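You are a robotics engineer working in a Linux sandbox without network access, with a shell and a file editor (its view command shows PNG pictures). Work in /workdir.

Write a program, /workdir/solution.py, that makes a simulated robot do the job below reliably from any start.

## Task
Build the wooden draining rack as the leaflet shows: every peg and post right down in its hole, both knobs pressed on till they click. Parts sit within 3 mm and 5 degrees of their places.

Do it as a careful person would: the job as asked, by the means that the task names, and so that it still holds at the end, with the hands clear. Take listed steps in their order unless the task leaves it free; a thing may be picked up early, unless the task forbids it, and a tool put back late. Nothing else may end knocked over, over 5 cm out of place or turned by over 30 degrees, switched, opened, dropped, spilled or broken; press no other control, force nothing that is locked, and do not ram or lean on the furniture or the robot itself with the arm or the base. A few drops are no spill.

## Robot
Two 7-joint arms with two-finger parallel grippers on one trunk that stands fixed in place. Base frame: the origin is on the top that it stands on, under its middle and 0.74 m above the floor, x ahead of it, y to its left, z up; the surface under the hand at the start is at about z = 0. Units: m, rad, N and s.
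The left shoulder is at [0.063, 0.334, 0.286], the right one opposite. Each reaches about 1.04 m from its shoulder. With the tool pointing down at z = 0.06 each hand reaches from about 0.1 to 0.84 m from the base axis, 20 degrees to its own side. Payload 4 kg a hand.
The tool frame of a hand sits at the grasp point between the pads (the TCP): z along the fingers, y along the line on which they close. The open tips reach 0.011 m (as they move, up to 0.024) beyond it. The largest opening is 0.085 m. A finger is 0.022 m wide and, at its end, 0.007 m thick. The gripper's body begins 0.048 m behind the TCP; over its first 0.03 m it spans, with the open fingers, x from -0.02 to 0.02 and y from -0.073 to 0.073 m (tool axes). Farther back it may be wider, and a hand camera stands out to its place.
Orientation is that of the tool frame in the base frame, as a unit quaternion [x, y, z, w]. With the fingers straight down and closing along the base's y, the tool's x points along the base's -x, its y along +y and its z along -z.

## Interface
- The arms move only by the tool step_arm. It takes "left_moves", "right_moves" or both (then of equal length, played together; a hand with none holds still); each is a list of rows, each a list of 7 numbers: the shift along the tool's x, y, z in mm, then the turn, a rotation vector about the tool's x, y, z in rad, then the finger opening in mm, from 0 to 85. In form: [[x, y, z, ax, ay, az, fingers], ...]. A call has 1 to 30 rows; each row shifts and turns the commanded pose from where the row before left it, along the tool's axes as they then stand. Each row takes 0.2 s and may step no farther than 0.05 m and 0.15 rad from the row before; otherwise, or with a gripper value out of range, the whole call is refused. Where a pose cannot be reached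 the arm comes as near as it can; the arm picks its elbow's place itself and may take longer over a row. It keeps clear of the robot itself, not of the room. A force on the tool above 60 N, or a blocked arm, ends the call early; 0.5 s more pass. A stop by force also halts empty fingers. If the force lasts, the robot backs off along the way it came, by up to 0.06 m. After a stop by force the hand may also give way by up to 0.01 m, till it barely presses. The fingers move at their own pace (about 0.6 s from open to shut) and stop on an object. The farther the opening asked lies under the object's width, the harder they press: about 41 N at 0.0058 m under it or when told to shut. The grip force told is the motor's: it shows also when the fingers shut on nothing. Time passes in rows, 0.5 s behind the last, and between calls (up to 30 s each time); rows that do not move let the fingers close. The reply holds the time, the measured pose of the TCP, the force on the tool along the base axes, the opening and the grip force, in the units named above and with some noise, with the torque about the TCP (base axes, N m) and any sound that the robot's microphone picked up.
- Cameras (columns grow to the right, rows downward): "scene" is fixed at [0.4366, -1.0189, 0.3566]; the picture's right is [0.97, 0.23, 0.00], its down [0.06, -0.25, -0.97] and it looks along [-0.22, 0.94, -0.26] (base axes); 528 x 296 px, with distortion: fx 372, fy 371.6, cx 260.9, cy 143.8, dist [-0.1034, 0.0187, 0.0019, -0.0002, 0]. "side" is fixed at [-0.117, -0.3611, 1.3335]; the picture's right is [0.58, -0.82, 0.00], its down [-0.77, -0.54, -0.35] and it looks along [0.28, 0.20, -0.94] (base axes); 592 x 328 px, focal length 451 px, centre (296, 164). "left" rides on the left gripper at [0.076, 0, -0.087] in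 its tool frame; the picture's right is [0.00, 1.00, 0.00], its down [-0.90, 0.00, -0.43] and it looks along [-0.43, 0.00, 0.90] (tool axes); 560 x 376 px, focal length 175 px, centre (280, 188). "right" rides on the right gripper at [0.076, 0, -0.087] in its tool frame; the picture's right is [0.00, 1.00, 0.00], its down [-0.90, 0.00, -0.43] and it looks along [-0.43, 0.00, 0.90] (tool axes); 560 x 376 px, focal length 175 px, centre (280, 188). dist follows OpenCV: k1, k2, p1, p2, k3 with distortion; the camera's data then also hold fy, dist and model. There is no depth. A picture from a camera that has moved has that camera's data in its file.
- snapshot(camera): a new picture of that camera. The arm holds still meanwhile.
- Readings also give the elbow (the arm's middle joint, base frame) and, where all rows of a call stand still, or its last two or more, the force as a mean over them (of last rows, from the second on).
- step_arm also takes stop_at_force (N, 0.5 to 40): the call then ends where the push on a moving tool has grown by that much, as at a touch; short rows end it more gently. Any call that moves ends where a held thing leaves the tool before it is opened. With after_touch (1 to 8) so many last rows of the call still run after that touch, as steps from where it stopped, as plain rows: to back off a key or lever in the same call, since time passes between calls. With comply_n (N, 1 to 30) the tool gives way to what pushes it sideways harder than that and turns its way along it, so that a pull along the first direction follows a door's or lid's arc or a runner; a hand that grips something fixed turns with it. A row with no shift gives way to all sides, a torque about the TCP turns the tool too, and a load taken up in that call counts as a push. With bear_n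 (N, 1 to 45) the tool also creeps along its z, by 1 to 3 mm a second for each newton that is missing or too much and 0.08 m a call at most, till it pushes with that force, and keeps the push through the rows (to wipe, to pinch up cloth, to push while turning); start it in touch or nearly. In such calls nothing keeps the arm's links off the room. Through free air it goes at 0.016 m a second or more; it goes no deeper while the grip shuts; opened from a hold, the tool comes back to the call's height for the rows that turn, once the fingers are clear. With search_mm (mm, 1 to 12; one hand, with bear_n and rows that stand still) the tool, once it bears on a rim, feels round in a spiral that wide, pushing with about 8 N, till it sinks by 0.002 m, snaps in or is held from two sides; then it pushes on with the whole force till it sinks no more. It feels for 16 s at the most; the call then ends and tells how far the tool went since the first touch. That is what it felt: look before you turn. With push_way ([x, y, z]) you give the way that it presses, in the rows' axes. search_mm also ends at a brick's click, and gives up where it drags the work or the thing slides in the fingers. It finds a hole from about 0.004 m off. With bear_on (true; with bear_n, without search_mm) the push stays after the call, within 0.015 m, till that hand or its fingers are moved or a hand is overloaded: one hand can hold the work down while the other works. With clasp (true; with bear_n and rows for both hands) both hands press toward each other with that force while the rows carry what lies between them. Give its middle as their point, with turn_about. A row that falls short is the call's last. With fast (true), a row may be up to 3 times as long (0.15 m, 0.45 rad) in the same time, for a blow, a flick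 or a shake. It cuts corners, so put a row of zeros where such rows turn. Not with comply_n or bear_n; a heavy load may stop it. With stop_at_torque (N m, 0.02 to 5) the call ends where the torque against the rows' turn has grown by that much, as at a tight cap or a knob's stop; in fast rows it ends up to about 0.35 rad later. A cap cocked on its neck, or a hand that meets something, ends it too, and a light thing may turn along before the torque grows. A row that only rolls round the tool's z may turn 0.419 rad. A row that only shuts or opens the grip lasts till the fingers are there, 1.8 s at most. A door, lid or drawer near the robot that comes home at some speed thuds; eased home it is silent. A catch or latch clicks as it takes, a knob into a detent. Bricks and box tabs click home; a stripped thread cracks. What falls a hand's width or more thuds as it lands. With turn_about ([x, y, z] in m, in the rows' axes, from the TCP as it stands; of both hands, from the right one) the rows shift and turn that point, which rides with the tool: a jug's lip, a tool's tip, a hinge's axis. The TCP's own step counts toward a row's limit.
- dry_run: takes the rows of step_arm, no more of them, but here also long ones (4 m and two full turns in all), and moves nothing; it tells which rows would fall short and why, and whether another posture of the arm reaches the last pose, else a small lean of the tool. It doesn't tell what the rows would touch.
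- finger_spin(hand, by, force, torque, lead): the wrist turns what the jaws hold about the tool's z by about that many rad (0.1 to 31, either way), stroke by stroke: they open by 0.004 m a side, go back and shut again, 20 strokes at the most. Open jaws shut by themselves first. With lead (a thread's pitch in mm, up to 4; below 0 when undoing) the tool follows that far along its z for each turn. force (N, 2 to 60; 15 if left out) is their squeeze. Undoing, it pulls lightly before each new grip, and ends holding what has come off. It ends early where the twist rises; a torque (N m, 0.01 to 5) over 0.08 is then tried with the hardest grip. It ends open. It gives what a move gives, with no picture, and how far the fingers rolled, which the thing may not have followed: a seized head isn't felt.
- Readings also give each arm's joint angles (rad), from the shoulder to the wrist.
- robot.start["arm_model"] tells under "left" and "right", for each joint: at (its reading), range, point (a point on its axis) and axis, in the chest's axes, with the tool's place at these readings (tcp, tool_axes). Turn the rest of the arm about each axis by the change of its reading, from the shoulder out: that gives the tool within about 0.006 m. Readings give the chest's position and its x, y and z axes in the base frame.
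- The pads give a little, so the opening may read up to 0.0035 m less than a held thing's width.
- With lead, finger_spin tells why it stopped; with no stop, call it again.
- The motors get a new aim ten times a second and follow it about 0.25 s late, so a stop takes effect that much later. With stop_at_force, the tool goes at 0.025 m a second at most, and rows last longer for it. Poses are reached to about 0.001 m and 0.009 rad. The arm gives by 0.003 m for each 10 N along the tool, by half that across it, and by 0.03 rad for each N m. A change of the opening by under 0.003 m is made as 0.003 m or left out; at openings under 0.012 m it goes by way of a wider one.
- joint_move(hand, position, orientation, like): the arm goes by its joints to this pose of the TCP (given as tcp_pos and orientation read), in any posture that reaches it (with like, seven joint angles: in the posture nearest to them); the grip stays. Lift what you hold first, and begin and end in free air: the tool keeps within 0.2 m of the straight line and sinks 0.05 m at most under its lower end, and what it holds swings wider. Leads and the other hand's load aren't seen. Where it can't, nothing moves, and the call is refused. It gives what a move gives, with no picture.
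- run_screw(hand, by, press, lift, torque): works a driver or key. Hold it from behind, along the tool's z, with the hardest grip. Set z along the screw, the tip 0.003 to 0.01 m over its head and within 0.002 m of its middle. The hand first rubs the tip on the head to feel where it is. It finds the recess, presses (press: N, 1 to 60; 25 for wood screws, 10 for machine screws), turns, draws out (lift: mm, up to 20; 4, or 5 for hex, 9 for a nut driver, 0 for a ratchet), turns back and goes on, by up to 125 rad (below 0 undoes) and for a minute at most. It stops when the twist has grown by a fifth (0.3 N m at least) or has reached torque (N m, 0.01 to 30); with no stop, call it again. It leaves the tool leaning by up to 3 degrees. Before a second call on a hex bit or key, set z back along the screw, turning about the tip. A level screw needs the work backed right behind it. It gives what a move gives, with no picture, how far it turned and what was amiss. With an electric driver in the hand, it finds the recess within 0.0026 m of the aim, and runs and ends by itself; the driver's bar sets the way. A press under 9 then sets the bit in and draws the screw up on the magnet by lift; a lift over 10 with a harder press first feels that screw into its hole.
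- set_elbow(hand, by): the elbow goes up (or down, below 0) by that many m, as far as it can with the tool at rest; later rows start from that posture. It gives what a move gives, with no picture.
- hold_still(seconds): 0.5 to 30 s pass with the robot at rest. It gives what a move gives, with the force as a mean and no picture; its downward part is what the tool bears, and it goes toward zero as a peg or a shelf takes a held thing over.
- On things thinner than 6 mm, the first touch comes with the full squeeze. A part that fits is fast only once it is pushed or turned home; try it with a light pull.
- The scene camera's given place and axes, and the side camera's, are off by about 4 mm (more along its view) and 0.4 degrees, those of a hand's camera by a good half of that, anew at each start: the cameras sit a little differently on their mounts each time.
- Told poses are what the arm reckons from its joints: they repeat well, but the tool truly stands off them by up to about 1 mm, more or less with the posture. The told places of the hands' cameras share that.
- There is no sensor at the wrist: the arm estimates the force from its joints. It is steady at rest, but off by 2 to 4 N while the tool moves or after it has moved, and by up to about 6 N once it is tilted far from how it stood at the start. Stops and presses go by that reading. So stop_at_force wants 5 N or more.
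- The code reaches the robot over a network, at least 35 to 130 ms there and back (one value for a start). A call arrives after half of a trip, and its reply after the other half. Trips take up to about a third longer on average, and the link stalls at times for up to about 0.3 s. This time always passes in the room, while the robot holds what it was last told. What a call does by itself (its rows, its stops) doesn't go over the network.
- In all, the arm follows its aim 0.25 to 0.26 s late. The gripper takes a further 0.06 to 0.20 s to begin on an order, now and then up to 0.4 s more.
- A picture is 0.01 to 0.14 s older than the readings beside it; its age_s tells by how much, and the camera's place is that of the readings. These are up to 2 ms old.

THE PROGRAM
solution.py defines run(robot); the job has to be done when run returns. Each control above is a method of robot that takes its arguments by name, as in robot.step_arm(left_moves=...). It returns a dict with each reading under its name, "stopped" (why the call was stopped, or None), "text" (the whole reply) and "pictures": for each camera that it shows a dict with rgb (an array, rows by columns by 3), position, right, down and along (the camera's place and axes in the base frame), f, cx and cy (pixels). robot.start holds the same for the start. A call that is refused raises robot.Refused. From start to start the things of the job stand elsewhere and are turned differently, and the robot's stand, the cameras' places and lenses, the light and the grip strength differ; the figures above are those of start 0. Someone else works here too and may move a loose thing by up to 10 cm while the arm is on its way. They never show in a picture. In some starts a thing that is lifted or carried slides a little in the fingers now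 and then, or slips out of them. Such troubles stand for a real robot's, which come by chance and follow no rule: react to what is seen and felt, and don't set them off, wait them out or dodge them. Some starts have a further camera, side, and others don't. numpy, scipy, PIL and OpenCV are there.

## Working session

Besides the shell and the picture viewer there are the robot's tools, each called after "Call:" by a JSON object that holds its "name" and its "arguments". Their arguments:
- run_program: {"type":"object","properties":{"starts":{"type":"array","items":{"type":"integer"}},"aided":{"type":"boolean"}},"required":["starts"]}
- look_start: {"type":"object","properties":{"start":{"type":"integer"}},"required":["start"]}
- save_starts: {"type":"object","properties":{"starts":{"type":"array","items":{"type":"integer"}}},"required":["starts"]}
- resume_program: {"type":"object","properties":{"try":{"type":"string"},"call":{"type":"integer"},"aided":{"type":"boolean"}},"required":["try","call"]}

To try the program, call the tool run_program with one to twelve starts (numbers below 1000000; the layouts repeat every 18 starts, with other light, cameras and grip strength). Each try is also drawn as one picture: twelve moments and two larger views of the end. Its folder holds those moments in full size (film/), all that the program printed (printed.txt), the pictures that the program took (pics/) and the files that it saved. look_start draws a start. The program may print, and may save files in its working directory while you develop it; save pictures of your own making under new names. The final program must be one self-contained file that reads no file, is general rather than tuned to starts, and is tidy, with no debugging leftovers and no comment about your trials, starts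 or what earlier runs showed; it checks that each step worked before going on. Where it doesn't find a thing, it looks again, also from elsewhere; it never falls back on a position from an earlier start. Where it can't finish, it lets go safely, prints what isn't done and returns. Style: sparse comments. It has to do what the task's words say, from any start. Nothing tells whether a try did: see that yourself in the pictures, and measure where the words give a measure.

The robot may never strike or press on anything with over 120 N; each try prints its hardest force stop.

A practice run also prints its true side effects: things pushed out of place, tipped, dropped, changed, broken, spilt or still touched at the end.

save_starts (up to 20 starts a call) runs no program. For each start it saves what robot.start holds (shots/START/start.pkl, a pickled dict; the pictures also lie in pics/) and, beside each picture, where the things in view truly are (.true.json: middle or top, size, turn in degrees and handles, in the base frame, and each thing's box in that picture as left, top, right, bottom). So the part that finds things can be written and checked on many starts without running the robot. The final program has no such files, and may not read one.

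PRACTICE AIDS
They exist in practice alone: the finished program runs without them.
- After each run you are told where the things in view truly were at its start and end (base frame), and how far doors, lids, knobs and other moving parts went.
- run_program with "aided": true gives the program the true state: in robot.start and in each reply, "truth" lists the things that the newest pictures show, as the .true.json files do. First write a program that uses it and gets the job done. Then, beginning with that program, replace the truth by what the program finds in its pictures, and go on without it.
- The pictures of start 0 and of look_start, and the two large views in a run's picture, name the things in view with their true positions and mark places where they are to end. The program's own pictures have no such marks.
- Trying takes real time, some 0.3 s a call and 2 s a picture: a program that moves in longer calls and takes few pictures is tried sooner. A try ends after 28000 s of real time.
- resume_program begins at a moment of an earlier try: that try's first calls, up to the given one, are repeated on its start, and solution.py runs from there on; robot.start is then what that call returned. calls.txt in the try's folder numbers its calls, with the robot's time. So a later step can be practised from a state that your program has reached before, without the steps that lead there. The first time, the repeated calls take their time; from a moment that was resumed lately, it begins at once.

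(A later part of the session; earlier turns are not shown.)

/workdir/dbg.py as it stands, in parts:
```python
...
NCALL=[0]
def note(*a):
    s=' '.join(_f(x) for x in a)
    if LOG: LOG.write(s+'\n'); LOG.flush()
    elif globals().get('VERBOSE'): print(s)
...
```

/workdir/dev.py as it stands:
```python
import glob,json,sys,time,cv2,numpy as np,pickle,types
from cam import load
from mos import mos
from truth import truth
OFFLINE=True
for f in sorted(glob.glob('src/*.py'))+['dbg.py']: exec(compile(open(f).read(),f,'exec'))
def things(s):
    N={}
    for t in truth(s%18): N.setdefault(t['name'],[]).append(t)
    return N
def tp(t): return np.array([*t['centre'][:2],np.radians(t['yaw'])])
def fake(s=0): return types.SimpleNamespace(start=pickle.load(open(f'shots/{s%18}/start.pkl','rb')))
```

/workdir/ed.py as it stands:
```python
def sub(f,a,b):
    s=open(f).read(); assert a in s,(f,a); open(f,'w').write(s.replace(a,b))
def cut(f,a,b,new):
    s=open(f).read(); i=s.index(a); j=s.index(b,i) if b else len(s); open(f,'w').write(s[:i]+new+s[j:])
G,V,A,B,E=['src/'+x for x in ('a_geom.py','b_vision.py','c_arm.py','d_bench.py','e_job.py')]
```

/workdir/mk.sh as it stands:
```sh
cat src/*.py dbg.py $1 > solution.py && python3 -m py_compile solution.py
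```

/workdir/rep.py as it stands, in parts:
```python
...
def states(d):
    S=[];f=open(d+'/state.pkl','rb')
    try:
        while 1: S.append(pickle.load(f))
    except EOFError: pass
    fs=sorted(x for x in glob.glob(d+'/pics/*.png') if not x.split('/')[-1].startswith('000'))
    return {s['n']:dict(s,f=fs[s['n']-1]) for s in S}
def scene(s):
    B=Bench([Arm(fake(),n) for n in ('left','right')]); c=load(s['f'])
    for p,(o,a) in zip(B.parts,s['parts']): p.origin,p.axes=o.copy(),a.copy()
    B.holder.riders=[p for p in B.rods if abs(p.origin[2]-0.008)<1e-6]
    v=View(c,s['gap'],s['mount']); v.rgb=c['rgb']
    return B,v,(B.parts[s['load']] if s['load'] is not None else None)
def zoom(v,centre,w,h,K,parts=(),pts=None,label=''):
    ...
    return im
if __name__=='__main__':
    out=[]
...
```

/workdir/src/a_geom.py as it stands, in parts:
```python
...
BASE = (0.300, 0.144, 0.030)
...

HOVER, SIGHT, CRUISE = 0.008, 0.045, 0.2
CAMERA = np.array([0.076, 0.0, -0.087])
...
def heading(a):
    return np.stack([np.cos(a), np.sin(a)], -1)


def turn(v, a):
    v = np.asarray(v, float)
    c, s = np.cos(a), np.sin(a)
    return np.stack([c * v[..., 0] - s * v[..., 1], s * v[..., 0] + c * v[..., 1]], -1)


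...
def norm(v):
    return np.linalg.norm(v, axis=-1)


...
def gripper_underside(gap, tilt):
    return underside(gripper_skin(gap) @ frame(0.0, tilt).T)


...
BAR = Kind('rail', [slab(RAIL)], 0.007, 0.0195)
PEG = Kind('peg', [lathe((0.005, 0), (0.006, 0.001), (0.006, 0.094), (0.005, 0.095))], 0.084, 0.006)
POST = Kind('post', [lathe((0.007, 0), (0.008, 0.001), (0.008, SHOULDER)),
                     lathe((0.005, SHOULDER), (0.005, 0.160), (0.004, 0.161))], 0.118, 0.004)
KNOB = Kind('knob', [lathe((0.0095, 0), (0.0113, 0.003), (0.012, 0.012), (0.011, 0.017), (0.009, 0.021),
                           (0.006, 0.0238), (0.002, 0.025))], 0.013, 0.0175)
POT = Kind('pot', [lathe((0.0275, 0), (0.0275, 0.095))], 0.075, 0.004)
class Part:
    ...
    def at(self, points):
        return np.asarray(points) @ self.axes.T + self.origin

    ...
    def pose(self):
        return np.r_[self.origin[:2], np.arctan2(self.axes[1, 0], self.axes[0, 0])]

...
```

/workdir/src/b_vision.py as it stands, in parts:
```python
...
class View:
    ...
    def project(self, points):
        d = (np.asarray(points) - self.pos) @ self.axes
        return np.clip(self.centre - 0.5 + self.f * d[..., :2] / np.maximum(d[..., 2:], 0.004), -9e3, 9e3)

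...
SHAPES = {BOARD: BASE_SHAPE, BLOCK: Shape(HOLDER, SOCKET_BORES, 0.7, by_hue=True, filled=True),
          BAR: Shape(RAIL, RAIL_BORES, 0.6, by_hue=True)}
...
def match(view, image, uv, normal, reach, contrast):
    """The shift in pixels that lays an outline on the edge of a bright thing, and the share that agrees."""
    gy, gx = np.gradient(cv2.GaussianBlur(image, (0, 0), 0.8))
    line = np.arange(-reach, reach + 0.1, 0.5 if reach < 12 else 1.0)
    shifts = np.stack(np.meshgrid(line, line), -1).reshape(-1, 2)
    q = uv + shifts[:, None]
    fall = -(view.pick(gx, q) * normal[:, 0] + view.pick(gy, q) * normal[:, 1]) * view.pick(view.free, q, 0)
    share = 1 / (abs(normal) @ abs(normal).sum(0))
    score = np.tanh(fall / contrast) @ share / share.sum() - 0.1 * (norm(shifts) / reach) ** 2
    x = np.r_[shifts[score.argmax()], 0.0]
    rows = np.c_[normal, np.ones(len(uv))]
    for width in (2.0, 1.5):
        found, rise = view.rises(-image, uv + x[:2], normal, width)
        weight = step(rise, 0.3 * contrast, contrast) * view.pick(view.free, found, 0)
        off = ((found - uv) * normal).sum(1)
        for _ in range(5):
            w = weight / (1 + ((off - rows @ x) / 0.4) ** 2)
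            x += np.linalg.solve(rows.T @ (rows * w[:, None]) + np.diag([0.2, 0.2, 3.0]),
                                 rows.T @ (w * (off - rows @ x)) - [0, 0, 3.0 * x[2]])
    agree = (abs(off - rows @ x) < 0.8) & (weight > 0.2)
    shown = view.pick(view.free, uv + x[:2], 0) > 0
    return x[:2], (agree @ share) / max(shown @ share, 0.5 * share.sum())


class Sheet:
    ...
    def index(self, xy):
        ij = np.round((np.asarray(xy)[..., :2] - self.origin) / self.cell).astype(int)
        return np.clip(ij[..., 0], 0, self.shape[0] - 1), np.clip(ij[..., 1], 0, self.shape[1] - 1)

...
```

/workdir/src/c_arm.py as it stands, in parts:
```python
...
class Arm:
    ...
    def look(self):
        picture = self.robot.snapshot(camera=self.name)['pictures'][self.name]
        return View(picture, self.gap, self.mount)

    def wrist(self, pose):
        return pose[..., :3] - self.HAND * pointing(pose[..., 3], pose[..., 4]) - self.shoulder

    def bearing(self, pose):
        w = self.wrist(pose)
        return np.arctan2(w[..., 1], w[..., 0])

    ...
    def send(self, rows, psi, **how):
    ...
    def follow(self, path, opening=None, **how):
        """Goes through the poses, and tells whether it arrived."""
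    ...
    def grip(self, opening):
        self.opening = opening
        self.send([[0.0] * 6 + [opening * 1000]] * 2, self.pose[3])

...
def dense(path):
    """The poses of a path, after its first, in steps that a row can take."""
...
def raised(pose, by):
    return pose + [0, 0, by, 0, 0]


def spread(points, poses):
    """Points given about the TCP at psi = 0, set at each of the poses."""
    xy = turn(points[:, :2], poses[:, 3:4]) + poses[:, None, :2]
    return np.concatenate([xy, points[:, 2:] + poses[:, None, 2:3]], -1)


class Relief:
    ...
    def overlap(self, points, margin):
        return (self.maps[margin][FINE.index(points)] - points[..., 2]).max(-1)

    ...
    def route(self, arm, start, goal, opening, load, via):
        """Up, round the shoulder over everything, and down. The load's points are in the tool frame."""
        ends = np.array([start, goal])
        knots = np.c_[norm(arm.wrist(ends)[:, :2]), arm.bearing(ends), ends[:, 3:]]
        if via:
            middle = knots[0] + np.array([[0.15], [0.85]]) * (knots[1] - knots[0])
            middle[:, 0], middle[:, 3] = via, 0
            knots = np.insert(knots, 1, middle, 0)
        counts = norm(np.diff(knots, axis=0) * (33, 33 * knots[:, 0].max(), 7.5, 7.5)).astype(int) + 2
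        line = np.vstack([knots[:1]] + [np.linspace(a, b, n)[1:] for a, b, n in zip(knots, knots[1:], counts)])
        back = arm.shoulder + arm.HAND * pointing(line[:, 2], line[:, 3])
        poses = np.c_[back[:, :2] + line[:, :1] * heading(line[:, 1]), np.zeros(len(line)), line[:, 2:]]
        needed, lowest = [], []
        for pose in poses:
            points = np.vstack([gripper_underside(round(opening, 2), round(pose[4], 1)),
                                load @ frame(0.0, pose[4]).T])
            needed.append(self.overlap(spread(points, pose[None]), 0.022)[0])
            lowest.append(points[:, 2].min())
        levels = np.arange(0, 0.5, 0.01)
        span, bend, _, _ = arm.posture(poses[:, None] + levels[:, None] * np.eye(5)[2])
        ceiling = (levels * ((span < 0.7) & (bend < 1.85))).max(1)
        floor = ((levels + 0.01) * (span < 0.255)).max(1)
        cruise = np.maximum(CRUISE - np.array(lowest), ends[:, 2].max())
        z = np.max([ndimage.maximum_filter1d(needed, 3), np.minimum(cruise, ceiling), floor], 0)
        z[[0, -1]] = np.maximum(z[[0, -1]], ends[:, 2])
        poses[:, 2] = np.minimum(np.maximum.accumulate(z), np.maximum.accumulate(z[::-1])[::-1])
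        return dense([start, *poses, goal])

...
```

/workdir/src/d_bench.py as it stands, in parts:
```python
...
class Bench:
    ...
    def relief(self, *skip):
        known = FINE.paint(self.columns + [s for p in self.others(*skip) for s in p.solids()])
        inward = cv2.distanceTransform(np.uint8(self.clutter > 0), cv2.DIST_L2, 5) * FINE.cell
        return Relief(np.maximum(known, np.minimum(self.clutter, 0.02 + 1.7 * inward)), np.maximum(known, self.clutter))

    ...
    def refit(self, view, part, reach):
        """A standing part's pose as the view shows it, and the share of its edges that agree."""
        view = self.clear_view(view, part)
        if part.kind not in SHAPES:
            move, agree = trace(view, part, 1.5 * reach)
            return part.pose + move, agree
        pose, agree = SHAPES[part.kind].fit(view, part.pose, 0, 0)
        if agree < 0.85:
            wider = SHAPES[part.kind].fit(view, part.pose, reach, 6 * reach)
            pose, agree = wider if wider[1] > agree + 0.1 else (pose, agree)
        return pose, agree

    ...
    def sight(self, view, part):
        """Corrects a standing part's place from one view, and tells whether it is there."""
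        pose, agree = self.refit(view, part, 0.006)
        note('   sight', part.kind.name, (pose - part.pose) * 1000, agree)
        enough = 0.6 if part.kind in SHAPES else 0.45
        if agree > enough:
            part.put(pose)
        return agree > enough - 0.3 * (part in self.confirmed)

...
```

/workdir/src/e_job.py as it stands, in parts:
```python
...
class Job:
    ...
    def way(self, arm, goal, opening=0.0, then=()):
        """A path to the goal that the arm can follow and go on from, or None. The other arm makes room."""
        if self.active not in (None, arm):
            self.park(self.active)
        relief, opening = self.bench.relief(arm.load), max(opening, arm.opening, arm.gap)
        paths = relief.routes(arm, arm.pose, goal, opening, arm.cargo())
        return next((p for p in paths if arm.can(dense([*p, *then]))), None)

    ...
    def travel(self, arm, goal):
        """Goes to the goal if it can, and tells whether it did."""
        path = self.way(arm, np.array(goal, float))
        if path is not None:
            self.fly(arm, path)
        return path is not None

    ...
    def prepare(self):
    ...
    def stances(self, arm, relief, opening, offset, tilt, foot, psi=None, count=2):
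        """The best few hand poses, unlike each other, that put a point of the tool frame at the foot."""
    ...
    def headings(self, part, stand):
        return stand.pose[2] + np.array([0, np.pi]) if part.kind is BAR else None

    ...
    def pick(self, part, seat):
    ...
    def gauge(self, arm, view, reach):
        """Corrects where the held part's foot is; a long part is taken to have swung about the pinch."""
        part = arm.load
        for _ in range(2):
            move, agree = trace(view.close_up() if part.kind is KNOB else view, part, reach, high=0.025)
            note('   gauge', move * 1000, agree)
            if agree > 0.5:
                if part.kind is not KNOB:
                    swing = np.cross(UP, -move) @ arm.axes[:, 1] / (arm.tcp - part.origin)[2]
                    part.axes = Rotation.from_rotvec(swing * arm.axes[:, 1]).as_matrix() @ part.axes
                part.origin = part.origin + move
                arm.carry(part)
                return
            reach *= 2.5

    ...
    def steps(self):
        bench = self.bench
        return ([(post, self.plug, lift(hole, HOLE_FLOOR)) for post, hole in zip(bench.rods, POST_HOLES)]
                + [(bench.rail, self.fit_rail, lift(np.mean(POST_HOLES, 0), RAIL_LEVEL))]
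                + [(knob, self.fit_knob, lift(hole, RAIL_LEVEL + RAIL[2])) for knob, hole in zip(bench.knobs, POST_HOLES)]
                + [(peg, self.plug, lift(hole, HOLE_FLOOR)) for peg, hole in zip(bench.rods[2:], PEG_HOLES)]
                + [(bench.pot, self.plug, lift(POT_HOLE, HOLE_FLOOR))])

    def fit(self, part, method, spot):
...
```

View /workdir/viz/a.png

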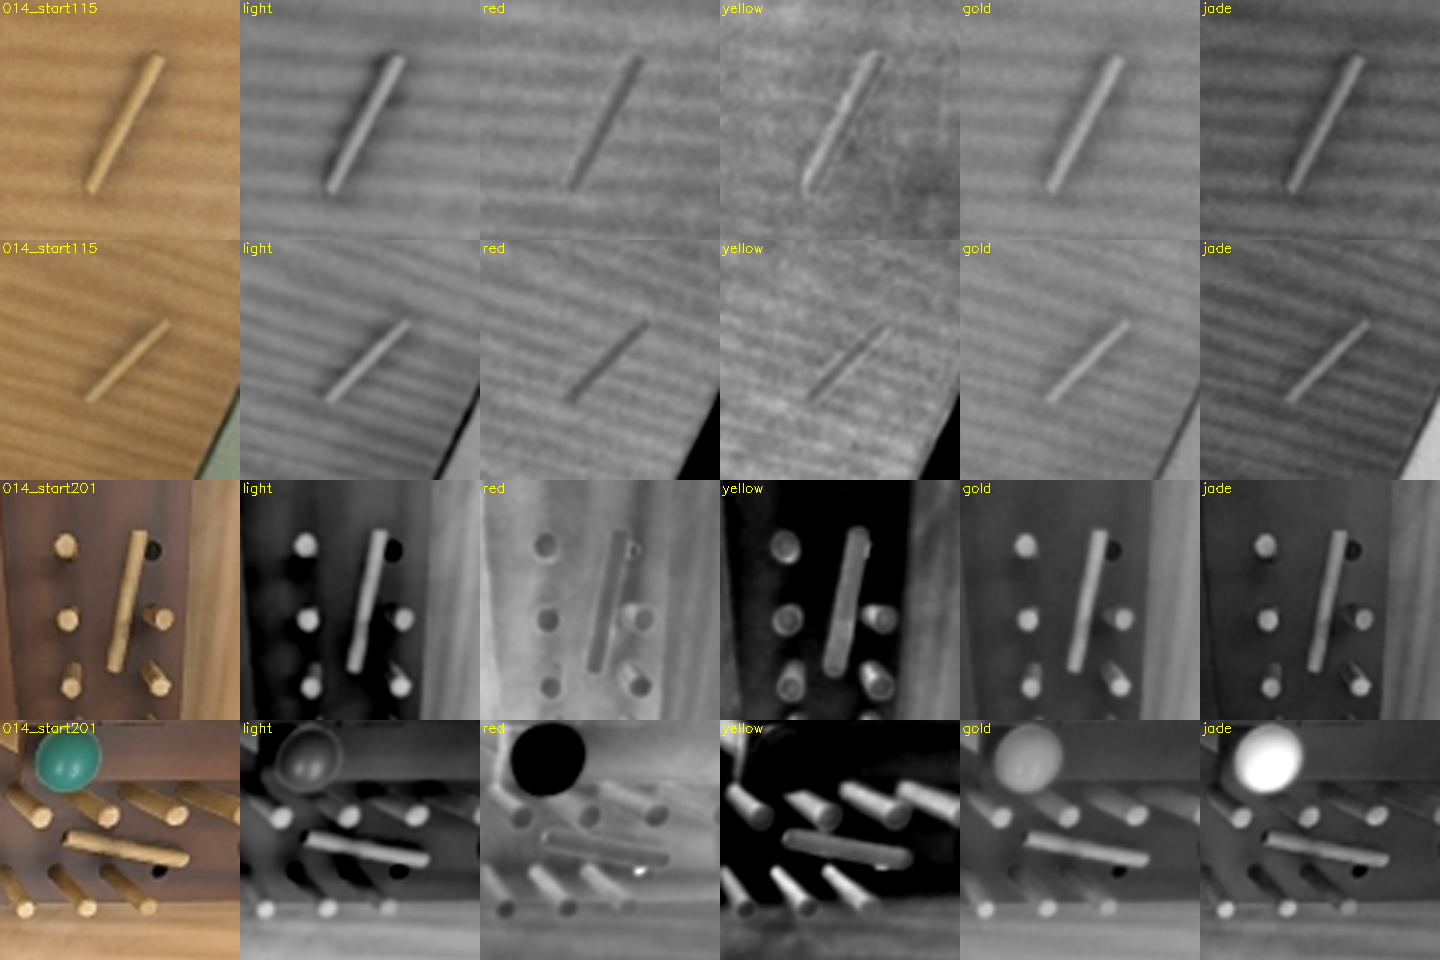

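```bash
cd /workdir && cp -r src src_old_ctx3 && cat > e10.py <<'E'
from ed import *
sub(B,"pose, agree = wider if wider[1] > agree + 0.1 else (pose, agree)","pose, agree = wider if wider[1] > max(agree + 0.1, 0.6) else (pose, agree)")
sub(B,"""        enough = 0.6 if part.kind in SHAPES else 0.45
        if agree > enough:
            part.put(pose)
        return agree > enough - 0.3 * (part in self.confirmed)""","""        if agree > 0.5:
            part.put(pose)
        return agree > (0.15 if part in self.confirmed else 0.4)""")
sub(V,"share = 1 / (abs(normal) @ abs(normal).sum(0))","share = 1 / (abs(normal) @ abs(normal).sum(0) + 1e-6)")
sub(G,"HOVER, SIGHT, CRUISE = 0.008, 0.045, 0.2","HOVER, SIGHT = 0.008, 0.045")
sub(A,"cruise = np.maximum(CRUISE - np.array(lowest), ends[:, 2].max())","cruise = np.maximum((0.125 if len(load) else 0.2) - np.array(lowest), ends[:, 2].max())")
E
python3 e10.py && cat > x2.py <<'E'

import json
def xdrop(J, part, spot, rng, tag):
    bench=J.bench
    J.pick(part, bench.base.at(spot))
    arm=next(a for a in J.arms if a.load is part)
    offset, up = arm.hold[0], arm.hold[1][:, 2]
    height = {PEG:BASE[2]+SIGHT,POST:BASE[2]+SIGHT,POT:BASE[2]+SIGHT,BAR:0.191,KNOB:0.189}[part.kind]
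    for _, put in J.stances(arm, bench.relief(part), part.kind.loose, offset, np.arctan2(-up[0], -up[2]), bench.base.at(spot), J.headings(part, bench.base), 5):
        path = J.way(arm, raised(put, height - spot[2]), then=[put])
        if path is not None: break
    k=rng.integers(1,len(path))
    if k>3: arm.follow(path[:k-3])
    rest=dense([arm.pose,*path[max(k-3,0):k+2]])
    rows=arm.rows(rest,0.0)
    for r in rows[-3:]: r[6]=part.kind.width*1000+12
    arm.opening=part.kind.width+0.012
    arm.load=None
    arm.send(rows,rest[-1,3]); at=arm.tcp+arm.axes@arm.hold[0]
    J.robot.hold_still(seconds=3)
    part.origin=np.array([-1.,0,0])
    n0=NCALL[0]; T=[]
    def tr():
        T.extend(t for t in J.robot.snapshot(camera=arm.name)['truth']); NCALL[0]+=1
    over=np.r_[max(at[0],0.2),at[1],0.30,0,0]
    out=arm.wrist(over)[:2]; over[:2]+=out/norm(out)*max(0.29-norm(out),0)
    b=arm.bearing(over); sg=np.sign(arm.pose[3]-b)
    for roll in (2.,0,-2.):
        over[3]=b+sg*roll
        if J.travel(arm,over): arm.look(); T+=LAST[0]
    name={PEG:'plate peg',POST:'rail post',KNOB:'rail knob',POT:'cutlery pot',BAR:'cloth rail'}[part.kind]
    known=[p.at((0,0,p.kind.height/2)) for p in bench.parts if p is not part]+SEEN
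    c=[t for t in T if t['name']==name and norm(np.array(known)-t['centre']).min()>0.007]
    t=c[-1] if c else None
    if t:
        SEEN.append(np.array(t['centre']))
        if part.kind in (KNOB,POT):
            over=np.r_[t['centre'][:2],t['foot_top_z'][1]+0.06,0,0]
            for roll in (-1.,1.):
                over[3]=arm.bearing(over)+sg*roll
                if bench.relief().overlap(spread(gripper_underside(0.04,0.0),over[None]),0.014)[0]<0 and J.travel(arm,over): arm.look()
    uv=turn(np.array(t['centre'][:2])-bench.base.pose[:2],-bench.base.pose[2]) if t else None
    uh=turn(np.array(t['centre'][:2])-bench.holder.pose[:2],-bench.holder.pose[2]) if t else None
    note('DROP',part.kind.name,k,len(path),at,t and (t['centre'],t['tilt'],t['foot_top_z']),'base',uv,'holder',uh)
    open('drops.jsonl','a').write(json.dumps(dict(part=bench.parts.index(part),at=list(at),looks=list(range(n0+1,NCALL[0]+1)),truth=t))+'\n')
SEEN=[];LAST=[None]
def run(robot):
    snap=robot.snapshot
    class R:
        def __getattr__(s,k): return getattr(robot,k)
        def snapshot(s,**k):
            r=snap(**k); LAST[0]=r['truth']; return r
    r=R(); J=Job(r); J.robot=r
    seed=int(abs(robot.start['left_tcp_pos'][0])*1e4+abs(robot.start['right_tcp_pos'][1])*1e4); rng=np.random.default_rng(seed)
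    J.prepare()
    S=J.steps(); mode=MODE
    plan={0:[(i,0) for i in (0,1,2)]+[(5+i,0) for i in range(seed%5)]+[(i,1) for i in (3,4)]+[(5+i,1) for i in range(seed%5,8)]+[(13,1)],
          1:[(0,1),(1,1),(13,1),(3,1),(4,1),(5,1),(6,1)],
          2:[(0,0),(1,0),(2,1),(13,1),(3,1),(4,1)]}[mode]
    for i,drop in plan:
        try:
            if drop: xdrop(J,S[i][0],S[i][2],rng,i)
            else: J.fit(*S[i])
        except Trouble as e:
            note('XT',e)
            for a in J.arms:
                if a.load: a.load=None; a.grip(0.085)
MODE=0
E
sh mk.sh x2.py
```

```text
(no output)
```

Call:
{"name": "run_program", "arguments": {"starts": [1,2,3,4], "aided": true}}

```text
start 1: the program ran to its end; ended at 734 s after 433 calls; force stops 0; side effects: none; picture: runs/016_start1/film.png
truly, at the start (base frame, m): rack base middle [0.323, -0.09, 0.015], turned -90.0 degrees; plate peg middle [0.233, 0.148, 0.056], turned -69.0 degrees; plate peg middle [0.217, 0.19, 0.056], turned -69.0 degrees; plate peg middle [0.276, 0.164, 0.056], turned -69.0 degrees; plate peg middle [0.259, 0.206, 0.056], turned -69.0 degrees; plate peg middle [0.318, 0.18, 0.056], turned -69.0 degrees; plate peg middle [0.301, 0.222, 0.056], turned -69.0 degrees; plate peg middle [0.36, 0.196, 0.056], turned -69.0 degrees; plate peg middle [0.343, 0.238, 0.056], turned -69.0 degrees; rail post middle [0.402, 0.212, 0.089], turned -69.0 degrees; rail post middle [0.386, 0.254, 0.089], turned -69.0 degrees; cloth rail middle [0.127, -0.064, 0.007], turned -99.0 degrees; cutlery pot middle [0.407, -0.29, 0.048], turned -175.0 degrees; rail knob middle [0.215, -0.272, 0.013], turned 31.0 degrees; rail knob middle [0.207, -0.395, 0.013], turned 158.0 degrees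; rack leaflet middle [0.599, -0.066, 0.133], turned -89.0 degrees
truly, at the end (base frame, m): rack base middle [0.323, -0.09, 0.015], turned -90.0 degrees; plate peg middle [0.26, -0.005, 0.036], turned -11.0 degrees; plate peg middle [0.299, -0.125, 0.036], turned -1.0 degrees; plate peg middle [0.281, 0.122, 0.048], turned -64.0 degrees; plate peg middle [0.287, 0.046, 0.078], turned -141.0 degrees; plate peg middle [0.323, 0.172, 0.072], turned -79.0 degrees; plate peg middle [0.351, -0.062, 0.078], turned 139.0 degrees; plate peg middle [0.272, 0.094, 0.048], turned 137.0 degrees; plate peg middle [0.364, -0.089, 0.036], turned 165.0 degrees; rail post middle [0.375, 0.038, 0.091], turned 60.0 degrees; rail post middle [0.375, -0.218, 0.091], turned 84.0 degrees; cloth rail middle [0.376, -0.091, 0.152], turned -90.0 degrees; cutlery pot middle [0.345, -0.367, 0.028], turned -180.0 degrees; rail knob middle [0.284, -0.264, 0.013], turned 48.0 degrees; rail knob middle [0.194, -0.154, 0.013], turned 93.0 degrees; swivel spout middle [0.361, -0.49, 0.057], turned 180.0 degrees

start 2: the program ran to its end; ended at 746 s after 428 calls; force stops 0; side effects: none; picture: runs/016_start2/film.png
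truly, at the start (base frame, m): rack base middle [0.3, 0.028, 0.015], turned -97.0 degrees; plate peg middle [0.171, 0.271, 0.056], turned -101.0 degrees; plate peg middle [0.179, 0.315, 0.056], turned -101.0 degrees; plate peg middle [0.215, 0.263, 0.056], turned -101.0 degrees; plate peg middle [0.224, 0.307, 0.056], turned -101.0 degrees; plate peg middle [0.259, 0.254, 0.056], turned -101.0 degrees; plate peg middle [0.268, 0.298, 0.056], turned -101.0 degrees; plate peg middle [0.303, 0.245, 0.056], turned -101.0 degrees; plate peg middle [0.312, 0.289, 0.056], turned -101.0 degrees; rail post middle [0.347, 0.237, 0.089], turned -101.0 degrees; rail post middle [0.356, 0.281, 0.089], turned -101.0 degrees; cloth rail middle [0.425, -0.033, 0.007], turned -91.0 degrees; cutlery pot middle [0.391, -0.286, 0.048], turned 116.0 degrees; rail knob middle [0.177, -0.15, 0.013], turned -140.0 degrees; rail knob middle [0.277, -0.219, 0.013], turned 14.0 degrees; rack leaflet middle [0.624, 0.031, 0.133], turned -90.0 degrees
truly, at the end (base frame, m): rack base middle [0.301, 0.028, 0.015], turned -97.0 degrees; plate peg middle [0.177, 0.13, 0.014], turned 102.0 degrees; plate peg middle [0.089, 0.261, 0.006], turned -96.0 degrees; plate peg middle [0.198, 0.22, 0.048], turned -36.0 degrees; plate peg middle [0.161, 0.169, 0.006], turned -11.0 degrees; plate peg middle [0.32, 0.194, 0.034], turned 1.0 degrees; plate peg middle [0.302, 0.277, 0.072], turned -168.0 degrees; plate peg middle [0.326, 0.141, 0.058], turned 106.0 degrees; plate peg middle [0.333, 0.241, 0.072], turned 166.0 degrees; rail post middle [0.367, 0.15, 0.091], turned -23.0 degrees; rail post middle [0.338, -0.105, 0.091], turned -150.0 degrees; cloth rail middle [0.352, 0.022, 0.152], turned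 -97.0 degrees; cutlery pot middle [0.287, -0.066, 0.055], turned -127.0 degrees; rail knob middle [0.209, -0.273, 0.012], turned -5.0 degrees; rail knob middle [0.41, 0.045, 0.012], turned 99.0 degrees; swivel spout middle [0.361, -0.39, 0.057], turned 180.0 degrees
truly, parts that move: white pizza box lid flap turns from 90 (shut) to 0 (open) degrees: 0 at the start, 0 to 0 on the way, 0 at the end

start 3: the program ran to its end; ended at 732 s after 432 calls; force stops 0; side effects: none; picture: runs/016_start3/film.png
truly, at the start (base frame, m): rack base middle [0.302, -0.07, 0.015], turned -89.0 degrees; plate peg middle [0.181, 0.231, 0.056], turned -92.0 degrees; plate peg middle [0.183, 0.276, 0.056], turned -92.0 degrees; plate peg middle [0.226, 0.229, 0.056], turned -92.0 degrees; plate peg middle [0.228, 0.274, 0.056], turned -92.0 degrees; plate peg middle [0.271, 0.228, 0.056], turned -92.0 degrees; plate peg middle [0.273, 0.273, 0.056], turned -92.0 degrees; plate peg middle [0.316, 0.226, 0.056], turned -92.0 degrees; plate peg middle [0.318, 0.271, 0.056], turned -92.0 degrees; rail post middle [0.361, 0.225, 0.089], turned -92.0 degrees; rail post middle [0.363, 0.27, 0.089], turned -92.0 degrees; cloth rail middle [0.431, -0.219, 0.007], turned -82.0 degrees; cutlery pot middle [0.35, -0.318, 0.048], turned 175.0 degrees; rail knob middle [0.271, -0.316, 0.013], turned 96.0 degrees; rail knob middle [0.258, -0.358, 0.013], turned 0.0 degrees; rack leaflet middle [0.587, -0.04, 0.133], turned -90.0 degrees
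truly, at the end (base frame, m): rack base middle [0.302, -0.07, 0.015], turned -89.0 degrees; plate peg middle [0.177, 0.031, 0.006], turned 39.0 degrees; plate peg middle [0.174, -0.042, 0.006], turned -159.0 degrees; plate peg middle [0.204, 0.143, 0.048], turned -13.0 degrees; plate peg middle [0.307, 0.167, 0.006], turned 40.0 degrees; plate peg middle [0.437, 0.223, 0.006], turned 72.0 degrees; plate peg middle [0.285, 0.259, 0.072], turned -86.0 degrees; plate peg middle [0.311, 0.046, 0.058], turned 140.0 degrees; plate peg middle [0.324, 0.022, 0.078], turned 135.0 degrees; rail post middle [0.351, 0.06, 0.091], turned -30.0 degrees; rail post middle [0.357, -0.196, 0.091], turned -140.0 degrees; cloth rail middle [0.355, -0.067, 0.152], turned -89.0 degrees; cutlery pot middle [0.414, -0.228, 0.027], turned 120.0 degrees; rail knob middle [0.311, -0.236, 0.013], turned 113.0 degrees; rail knob middle [0.521, -0.334, 0.013], turned -6.0 degrees; swivel spout middle [0.311, -0.44, 0.057], turned 180.0 degrees
truly, parts that move: white pizza box lid flap turns from 90 (shut) to 0 (open) degrees: 0 at the start, 0 to 0 on the way, 0 at the end

start 4: the program ran to its end; ended at 765 s after 444 calls; force stops 0; side effects: none; picture: runs/016_start4/film.png
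truly, at the start (base frame, m): rack base middle [0.238, -0.025, 0.015], turned -78.0 degrees; plate peg middle [0.143, 0.183, 0.056], turned -78.0 degrees; plate peg middle [0.133, 0.227, 0.056], turned -78.0 degrees; plate peg middle [0.187, 0.192, 0.056], turned -78.0 degrees; plate peg middle [0.177, 0.236, 0.056], turned -78.0 degrees; plate peg middle [0.231, 0.202, 0.056], turned -78.0 degrees; plate peg middle [0.221, 0.246, 0.056], turned -78.0 degrees; plate peg middle [0.275, 0.211, 0.056], turned -78.0 degrees; plate peg middle [0.265, 0.255, 0.056], turned -78.0 degrees; rail post middle [0.319, 0.221, 0.089], turned -78.0 degrees; rail post middle [0.309, 0.265, 0.089], turned -78.0 degrees; cloth rail middle [0.428, -0.094, 0.007], turned 84.0 degrees; cutlery pot middle [0.326, -0.272, 0.048], turned 132.0 degrees; rail knob middle [0.156, -0.224, 0.013], turned -62.0 degrees; rail knob middle [0.254, -0.308, 0.013], turned 55.0 degrees; rack leaflet middle [0.587, -0.04, 0.133], turned -90.0 degrees
truly, at the end (base frame, m): rack base middle [0.238, -0.025, 0.015], turned -78.0 degrees; plate peg middle [0.186, 0.182, 0.03], turned -90.0 degrees; plate peg middle [0.029, 0.188, 0.006], turned -77.0 degrees; plate peg middle [0.18, 0.197, 0.055], turned -78.0 degrees; plate peg middle [0.135, 0.035, 0.006], turned -164.0 degrees; plate peg middle [0.132, -0.004, 0.006], turned -166.0 degrees; plate peg middle [0.183, 0.228, 0.03], turned -65.0 degrees; plate peg middle [0.225, 0.09, 0.058], turned 165.0 degrees; plate peg middle [0.5, 0.33, 0.006], turned 159.0 degrees; rail post middle [0.262, 0.111, 0.091], turned -89.0 degrees; rail post middle [0.316, -0.139, 0.091], turned -124.0 degrees; cloth rail middle [0.289, -0.014, 0.152], turned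 103.0 degrees; cutlery pot middle [0.295, -0.275, 0.028], turned -168.0 degrees; rail knob middle [0.157, -0.223, 0.013], turned -42.0 degrees; rail knob middle [0.233, -0.304, 0.012], turned -106.0 degrees; swivel spout middle [0.311, -0.44, 0.057], turned -180.0 degrees
truly, parts that move: white pizza box lid flap turns from 90 (shut) to 0 (open) degrees: 0 at the start, 0 to 0 on the way, 0 at the end
```

```bash
cd /workdir; grep -h "DROP\|XT\|TROUBLE" runs/016_*/log.txt | cut -c1-170
```

```text
DROP knob 16 28 [0.213 -0.111 0.190] ((0.194 -0.154 0.013) 0 (0.000 0.025)) base [0.063 -0.129] holder [-0.234 -0.290]
DROP knob 11 20 [0.305 -0.257 0.189] ((0.284 -0.264 0.013) 0 (0.000 0.025)) base [0.174 -0.039] holder [-0.189 -0.425]
DROP peg 21 29 [0.261 0.087 0.125] ((0.272 0.094 0.048) 0 (0.000 0.095)) base [-0.184 -0.050] holder [-0.073 -0.087]
DROP peg 31 35 [0.333 -0.015 0.145] ((0.364 -0.089 0.036) 90 (0.029 0.043)) base [-0.001 0.042] holder [-0.053 -0.290]
DROP peg 5 28 [0.330 0.155 0.123] ((0.323 0.172 0.072) 0 (0.024 0.119)) base [-0.262 0.002] holder [0.003 -0.033]
DROP peg 32 37 [0.335 -0.096 0.180] ((0.351 -0.062 0.078) 0 (0.030 0.125)) base [-0.028 0.029] holder [-0.056 -0.260]
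DROP peg 7 16 [0.284 0.097 0.124] ((0.281 0.122 0.048) 0 (0.000 0.095)) base [-0.212 -0.040] holder [-0.055 -0.064]
DROP peg 19 25 [0.283 0.017 0.124] ((0.287 0.046 0.078) 0 (0.030 0.125)) base [-0.136 -0.035] holder [-0.076 -0.137]
DROP peg 9 15 [0.276 -0.010 0.124] ((0.270 0.049 0.078) 0 (0.030 0.125)) base [-0.139 -0.052] holder [-0.091 -0.129]
DROP peg 17 20 [0.275 -0.095 0.100] ((0.299 -0.125 0.036) 90 (0.027 0.044)) base [0.035 -0.024] holder [-0.127 -0.301]
DROP pot 15 33 [0.339 -0.249 0.193] ((0.345 -0.367 0.028) 90 (-0.006 0.061)) base [0.277 0.021] holder [-0.172 -0.544]
DROP knob 16 22 [0.376 0.087 0.193] ((0.410 0.045 0.012) 89 (-0.004 0.028)) base [-0.028 0.107] holder [0.189 -0.199]
DROP knob 10 14 [0.317 -0.112 0.193] ((0.209 -0.273 0.012) 88 (-0.003 0.026)) base [0.311 -0.056] holder [0.053 -0.550]
DROP peg 14 31 [0.338 0.226 0.124] ((0.333 0.241 0.072) 0 (0.024 0.119)) base [-0.214 0.009] holder [0.076 -0.022]
DROP peg 8 27 [0.297 0.219 0.124] ((0.320 0.194 0.034) 85 (0.022 0.047)) base [-0.166 0.001] holder [0.072 -0.070]
DROP peg 10 33 [0.307 0.272 0.124] ((0.302 0.277 0.072) 0 (0.024 0.119)) base [-0.246 -0.026] holder [0.039 0.008]
DROP peg 9 28 [0.200 0.200 0.124] ((0.198 0.220 0.048) 0 (0.000 0.095)) base [-0.178 -0.123] holder [-0.054 -0.067]
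DROP peg 8 33 [0.167 0.206 0.124] ((0.161 0.169 0.006) 90 (-0.002 0.014)) base [-0.123 -0.154] holder [-0.080 -0.124]
DROP peg 12 26 [0.148 0.139 0.125] ((0.177 0.130 0.014) 100 (-0.001 0.028)) base [-0.086 -0.134] holder [-0.057 -0.159]
DROP peg 6 23 [0.139 0.213 0.124] ((0.089 0.261 0.006) 90 (-0.002 0.014)) base [-0.206 -0.236] holder [-0.169 -0.048]
DROP pot 17 20 [0.270 -0.054 0.110] ((0.287 -0.066 0.055) 63 (0.000 0.110)) base [0.096 -0.002] holder [0.089 -0.330]
DROP knob 8 25 [0.327 -0.201 0.193] ((0.311 -0.236 0.013) 0 (0.000 0.025)) base [0.165 0.007] holder [0.057 -0.483]
DROP knob 3 41 [0.253 -0.328 0.180] None base None holder None
DROP peg 28 33 [0.311 0.004 0.180] ((0.324 0.022 0.078) 0 (0.030 0.125)) base [-0.092 0.026] holder [0.061 -0.226]
DROP peg 14 28 [0.330 0.108 0.181] ((0.437 0.223 0.006) 90 (0.000 0.013)) base [-0.291 0.143] holder [0.166 -0.021]
DROP peg 5 34 [0.297 0.249 0.124] ((0.286 0.260 0.072) 0 (0.024 0.119)) base [-0.331 -0.007] holder [0.013 0.010]
DROP peg 11 29 [0.206 0.120 0.123] ((0.204 0.143 0.048) 0 (0.000 0.095)) base [-0.216 -0.092] holder [-0.064 -0.108]
DROP peg 10 30 [0.214 0.144 0.124] ((0.307 0.167 0.006) 90 (-0.002 0.014)) base [-0.238 0.012] holder [0.038 -0.080]
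DROP peg 13 27 [0.150 0.051 0.124] ((0.180 0.033 0.006) 90 (-0.002 0.014)) base [-0.106 -0.118] holder [-0.085 -0.218]
DROP peg 13 23 [0.212 0.007 0.124] ((0.174 -0.042 0.006) 90 (-0.002 0.014)) base [-0.032 -0.126] holder [-0.088 -0.293]
DROP pot 3 14 [0.343 -0.281 0.158] ((0.414 -0.228 0.027) 90 (-0.011 0.065)) base [0.160 0.110] holder [0.158 -0.471]
DROP knob 4 19 [0.166 -0.198 0.188] ((0.157 -0.223 0.013) 0 (0.000 0.025)) base [0.176 -0.121] holder [-0.163 -0.421]
DROP knob 10 15 [0.307 -0.177 0.193] ((0.233 -0.304 0.012) 89 (-0.005 0.028)) base [0.271 -0.064] holder [-0.106 -0.517]
DROP peg 26 32 [0.243 0.065 0.192] ((0.500 0.330 0.006) 90 (-0.001 0.013)) base [-0.292 0.331] holder [0.290 0.046]
DROP peg 25 26 [0.242 0.012 0.075] ((0.116 -0.008 0.006) 90 (-0.001 0.013)) base [-0.043 -0.116] holder [-0.157 -0.203]
DROP peg 5 33 [0.232 0.239 0.124] ((0.183 0.227 0.030) 90 (0.022 0.038)) base [-0.258 -0.001] holder [-0.042 0.013]
DROP peg 2 28 [0.181 0.185 0.124] ((0.180 0.197 0.055) 12 (0.007 0.104)) base [-0.230 -0.010] holder [-0.052 -0.018]
DROP peg 16 30 [0.156 0.103 0.127] ((0.132 -0.004 0.006) 90 (-0.001 0.013)) base [-0.043 -0.099] holder [-0.141 -0.205]
DROP peg 3 30 [0.121 0.173 0.125] ((0.135 0.035 0.006) 90 (-0.002 0.014)) base [-0.081 -0.088] holder [-0.131 -0.168]
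DROP peg 5 28 [0.101 0.172 0.123] ((0.029 0.188 0.006) 90 (-0.002 0.014)) base [-0.253 -0.159] holder [-0.202 0.004]
DROP pot 21 29 [0.259 -0.138 0.192] ((0.295 -0.275 0.028) 90 (-0.009 0.065)) base [0.256 0.002] holder [-0.039 -0.505]
```

```bash
cd /workdir && cat > drops.py <<'E'
from rep import *
def cases(pat='runs/016_*'):
    for d in sorted(glob.glob(pat)):
        if not os.path.exists(d+'/drops.jsonl'): continue
        S=states(d)
        for k,l in enumerate(open(d+'/drops.jsonl')):
            c=json.loads(l); c['d']=d; c['k']=k; c['S']=[S[n] for n in c['looks']]; c['name']=d[5:8]+'_'+d.split('start')[1]+'.%d'%k
            yield c
if __name__=='__main__':
    out=[]
    for c in cases():
        if c['name'][4:] not in sys.argv[1:]: continue
        P=np.array(c['truth']['centre'])
        for s in c['S'][:3]:
            B,v,_=scene(s); rgb=v.rgb; p=v.project(P)
            out.append(zoom(v,p,80,80,3,label=c['name']))
            v.rgb=np.repeat(np.clip(v.jade*400,0,255).astype(np.uint8)[...,None],3,2); out.append(zoom(v,p,80,80,3,label='jade'))
    mos(out,'viz/a.png',6,1)
E
python3 drops.py 1.2 2.5 1.4 1.5 2.8
```

```text
(no output)
```

View /workdir/viz/a.png

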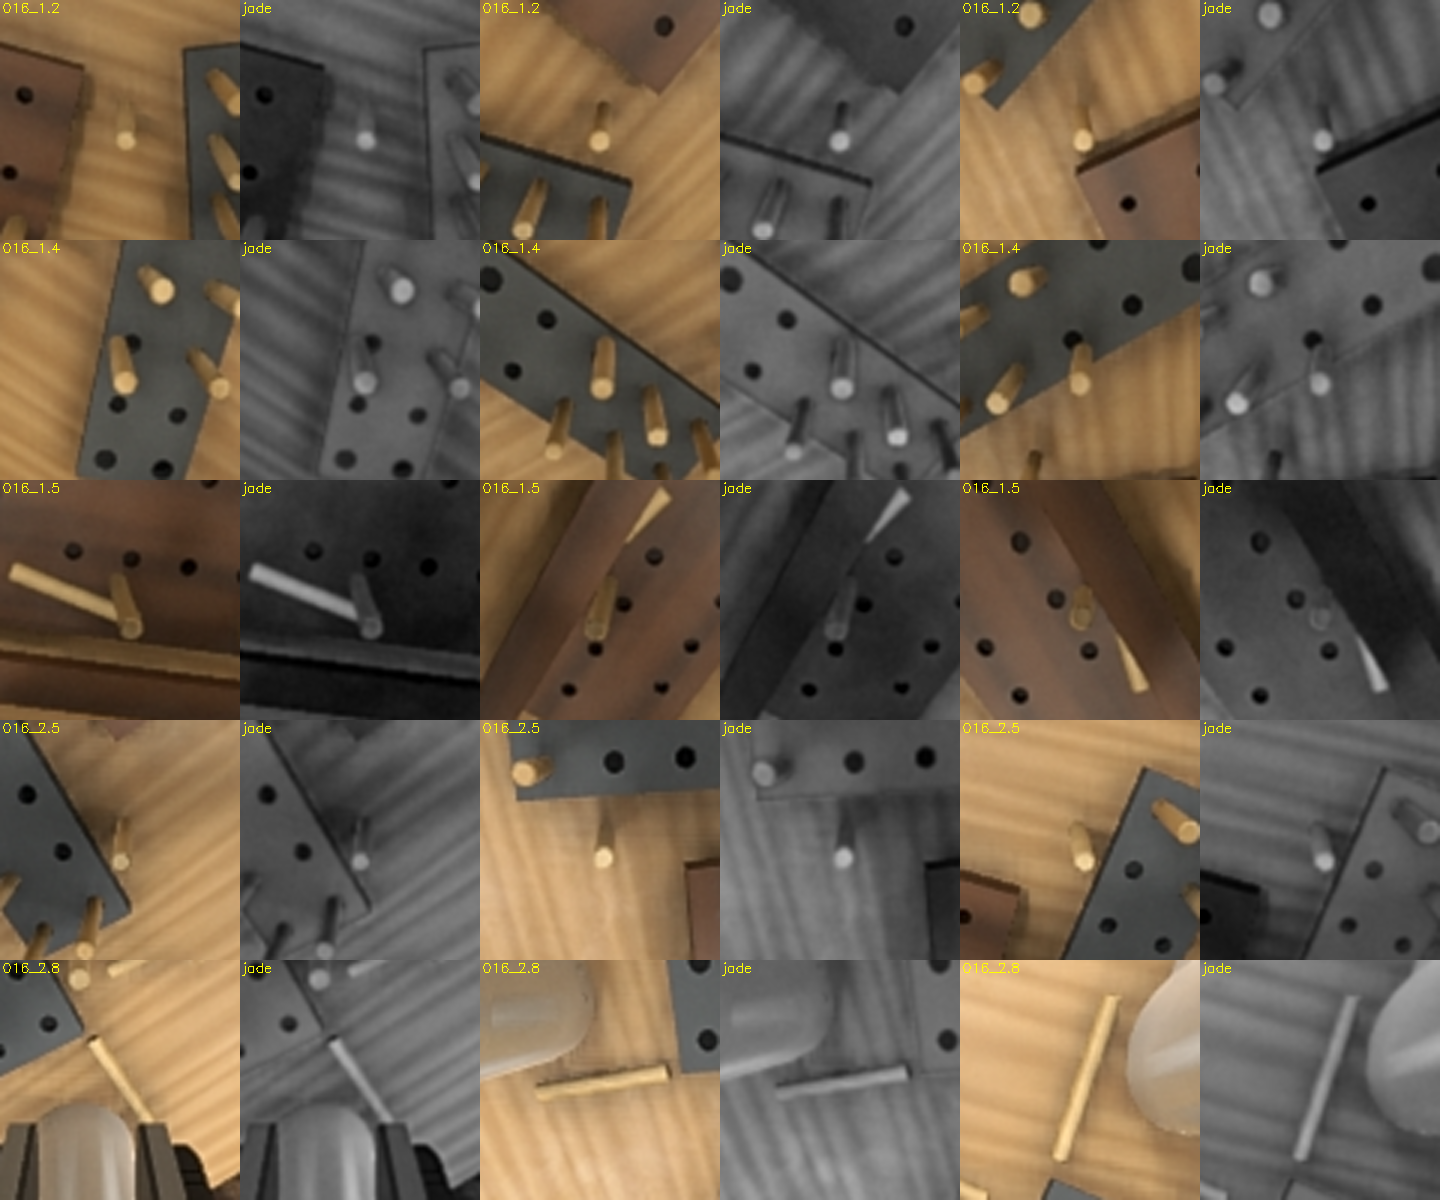

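```bash
cd /workdir && cat > e10.py <<'E'
from ed import *
sub(A,"cruise = np.maximum((0.125 if len(load) else 0.2) - np.array(lowest), ends[:, 2].max())","cruise = 0.07 - np.array(lowest) if len(load) else np.maximum(0.2 - np.array(lowest), ends[:, 2].max())")
sub('x2.py',"""    over=np.r_[max(at[0],0.2),at[1],0.30,0,0]
    out=arm.wrist(over)[:2]; over[:2]+=out/norm(out)*max(0.29-norm(out),0)
    b=arm.bearing(over); sg=np.sign(arm.pose[3]-b)
    for roll in (2.,0,-2.):
        over[3]=b+sg*roll
""","""    b=arm.bearing(np.r_[at,0,0]); sg=np.sign(arm.pose[3]-b)
    for roll in (2.,0,-2.):
        over=np.r_[at[:2]+0.06*heading(b+sg*roll),0.27,b+sg*roll,0]; over[0]=max(over[0],0.18)
        out=arm.wrist(over)[:2]; over[:2]+=out/norm(out)*max(0.27-norm(out),0)
""")
sub('x2.py',"1:[(0,1),(1,1),(13,1),(3,1),(4,1),(5,1),(6,1)],","1:[(0,1),(1,1),(13,1),(3,1),(4,1),(2,1)],")
sub('x2.py',"2:[(0,0),(1,0),(2,1),(13,1),(3,1),(4,1)]}[mode]","2:[(0,0),(1,0),(2,1),(13,1),(3,1),(4,1)]}[1+seed%2]")
E
python3 e10.py && sh mk.sh x2.py
```

```text
(no output)
```

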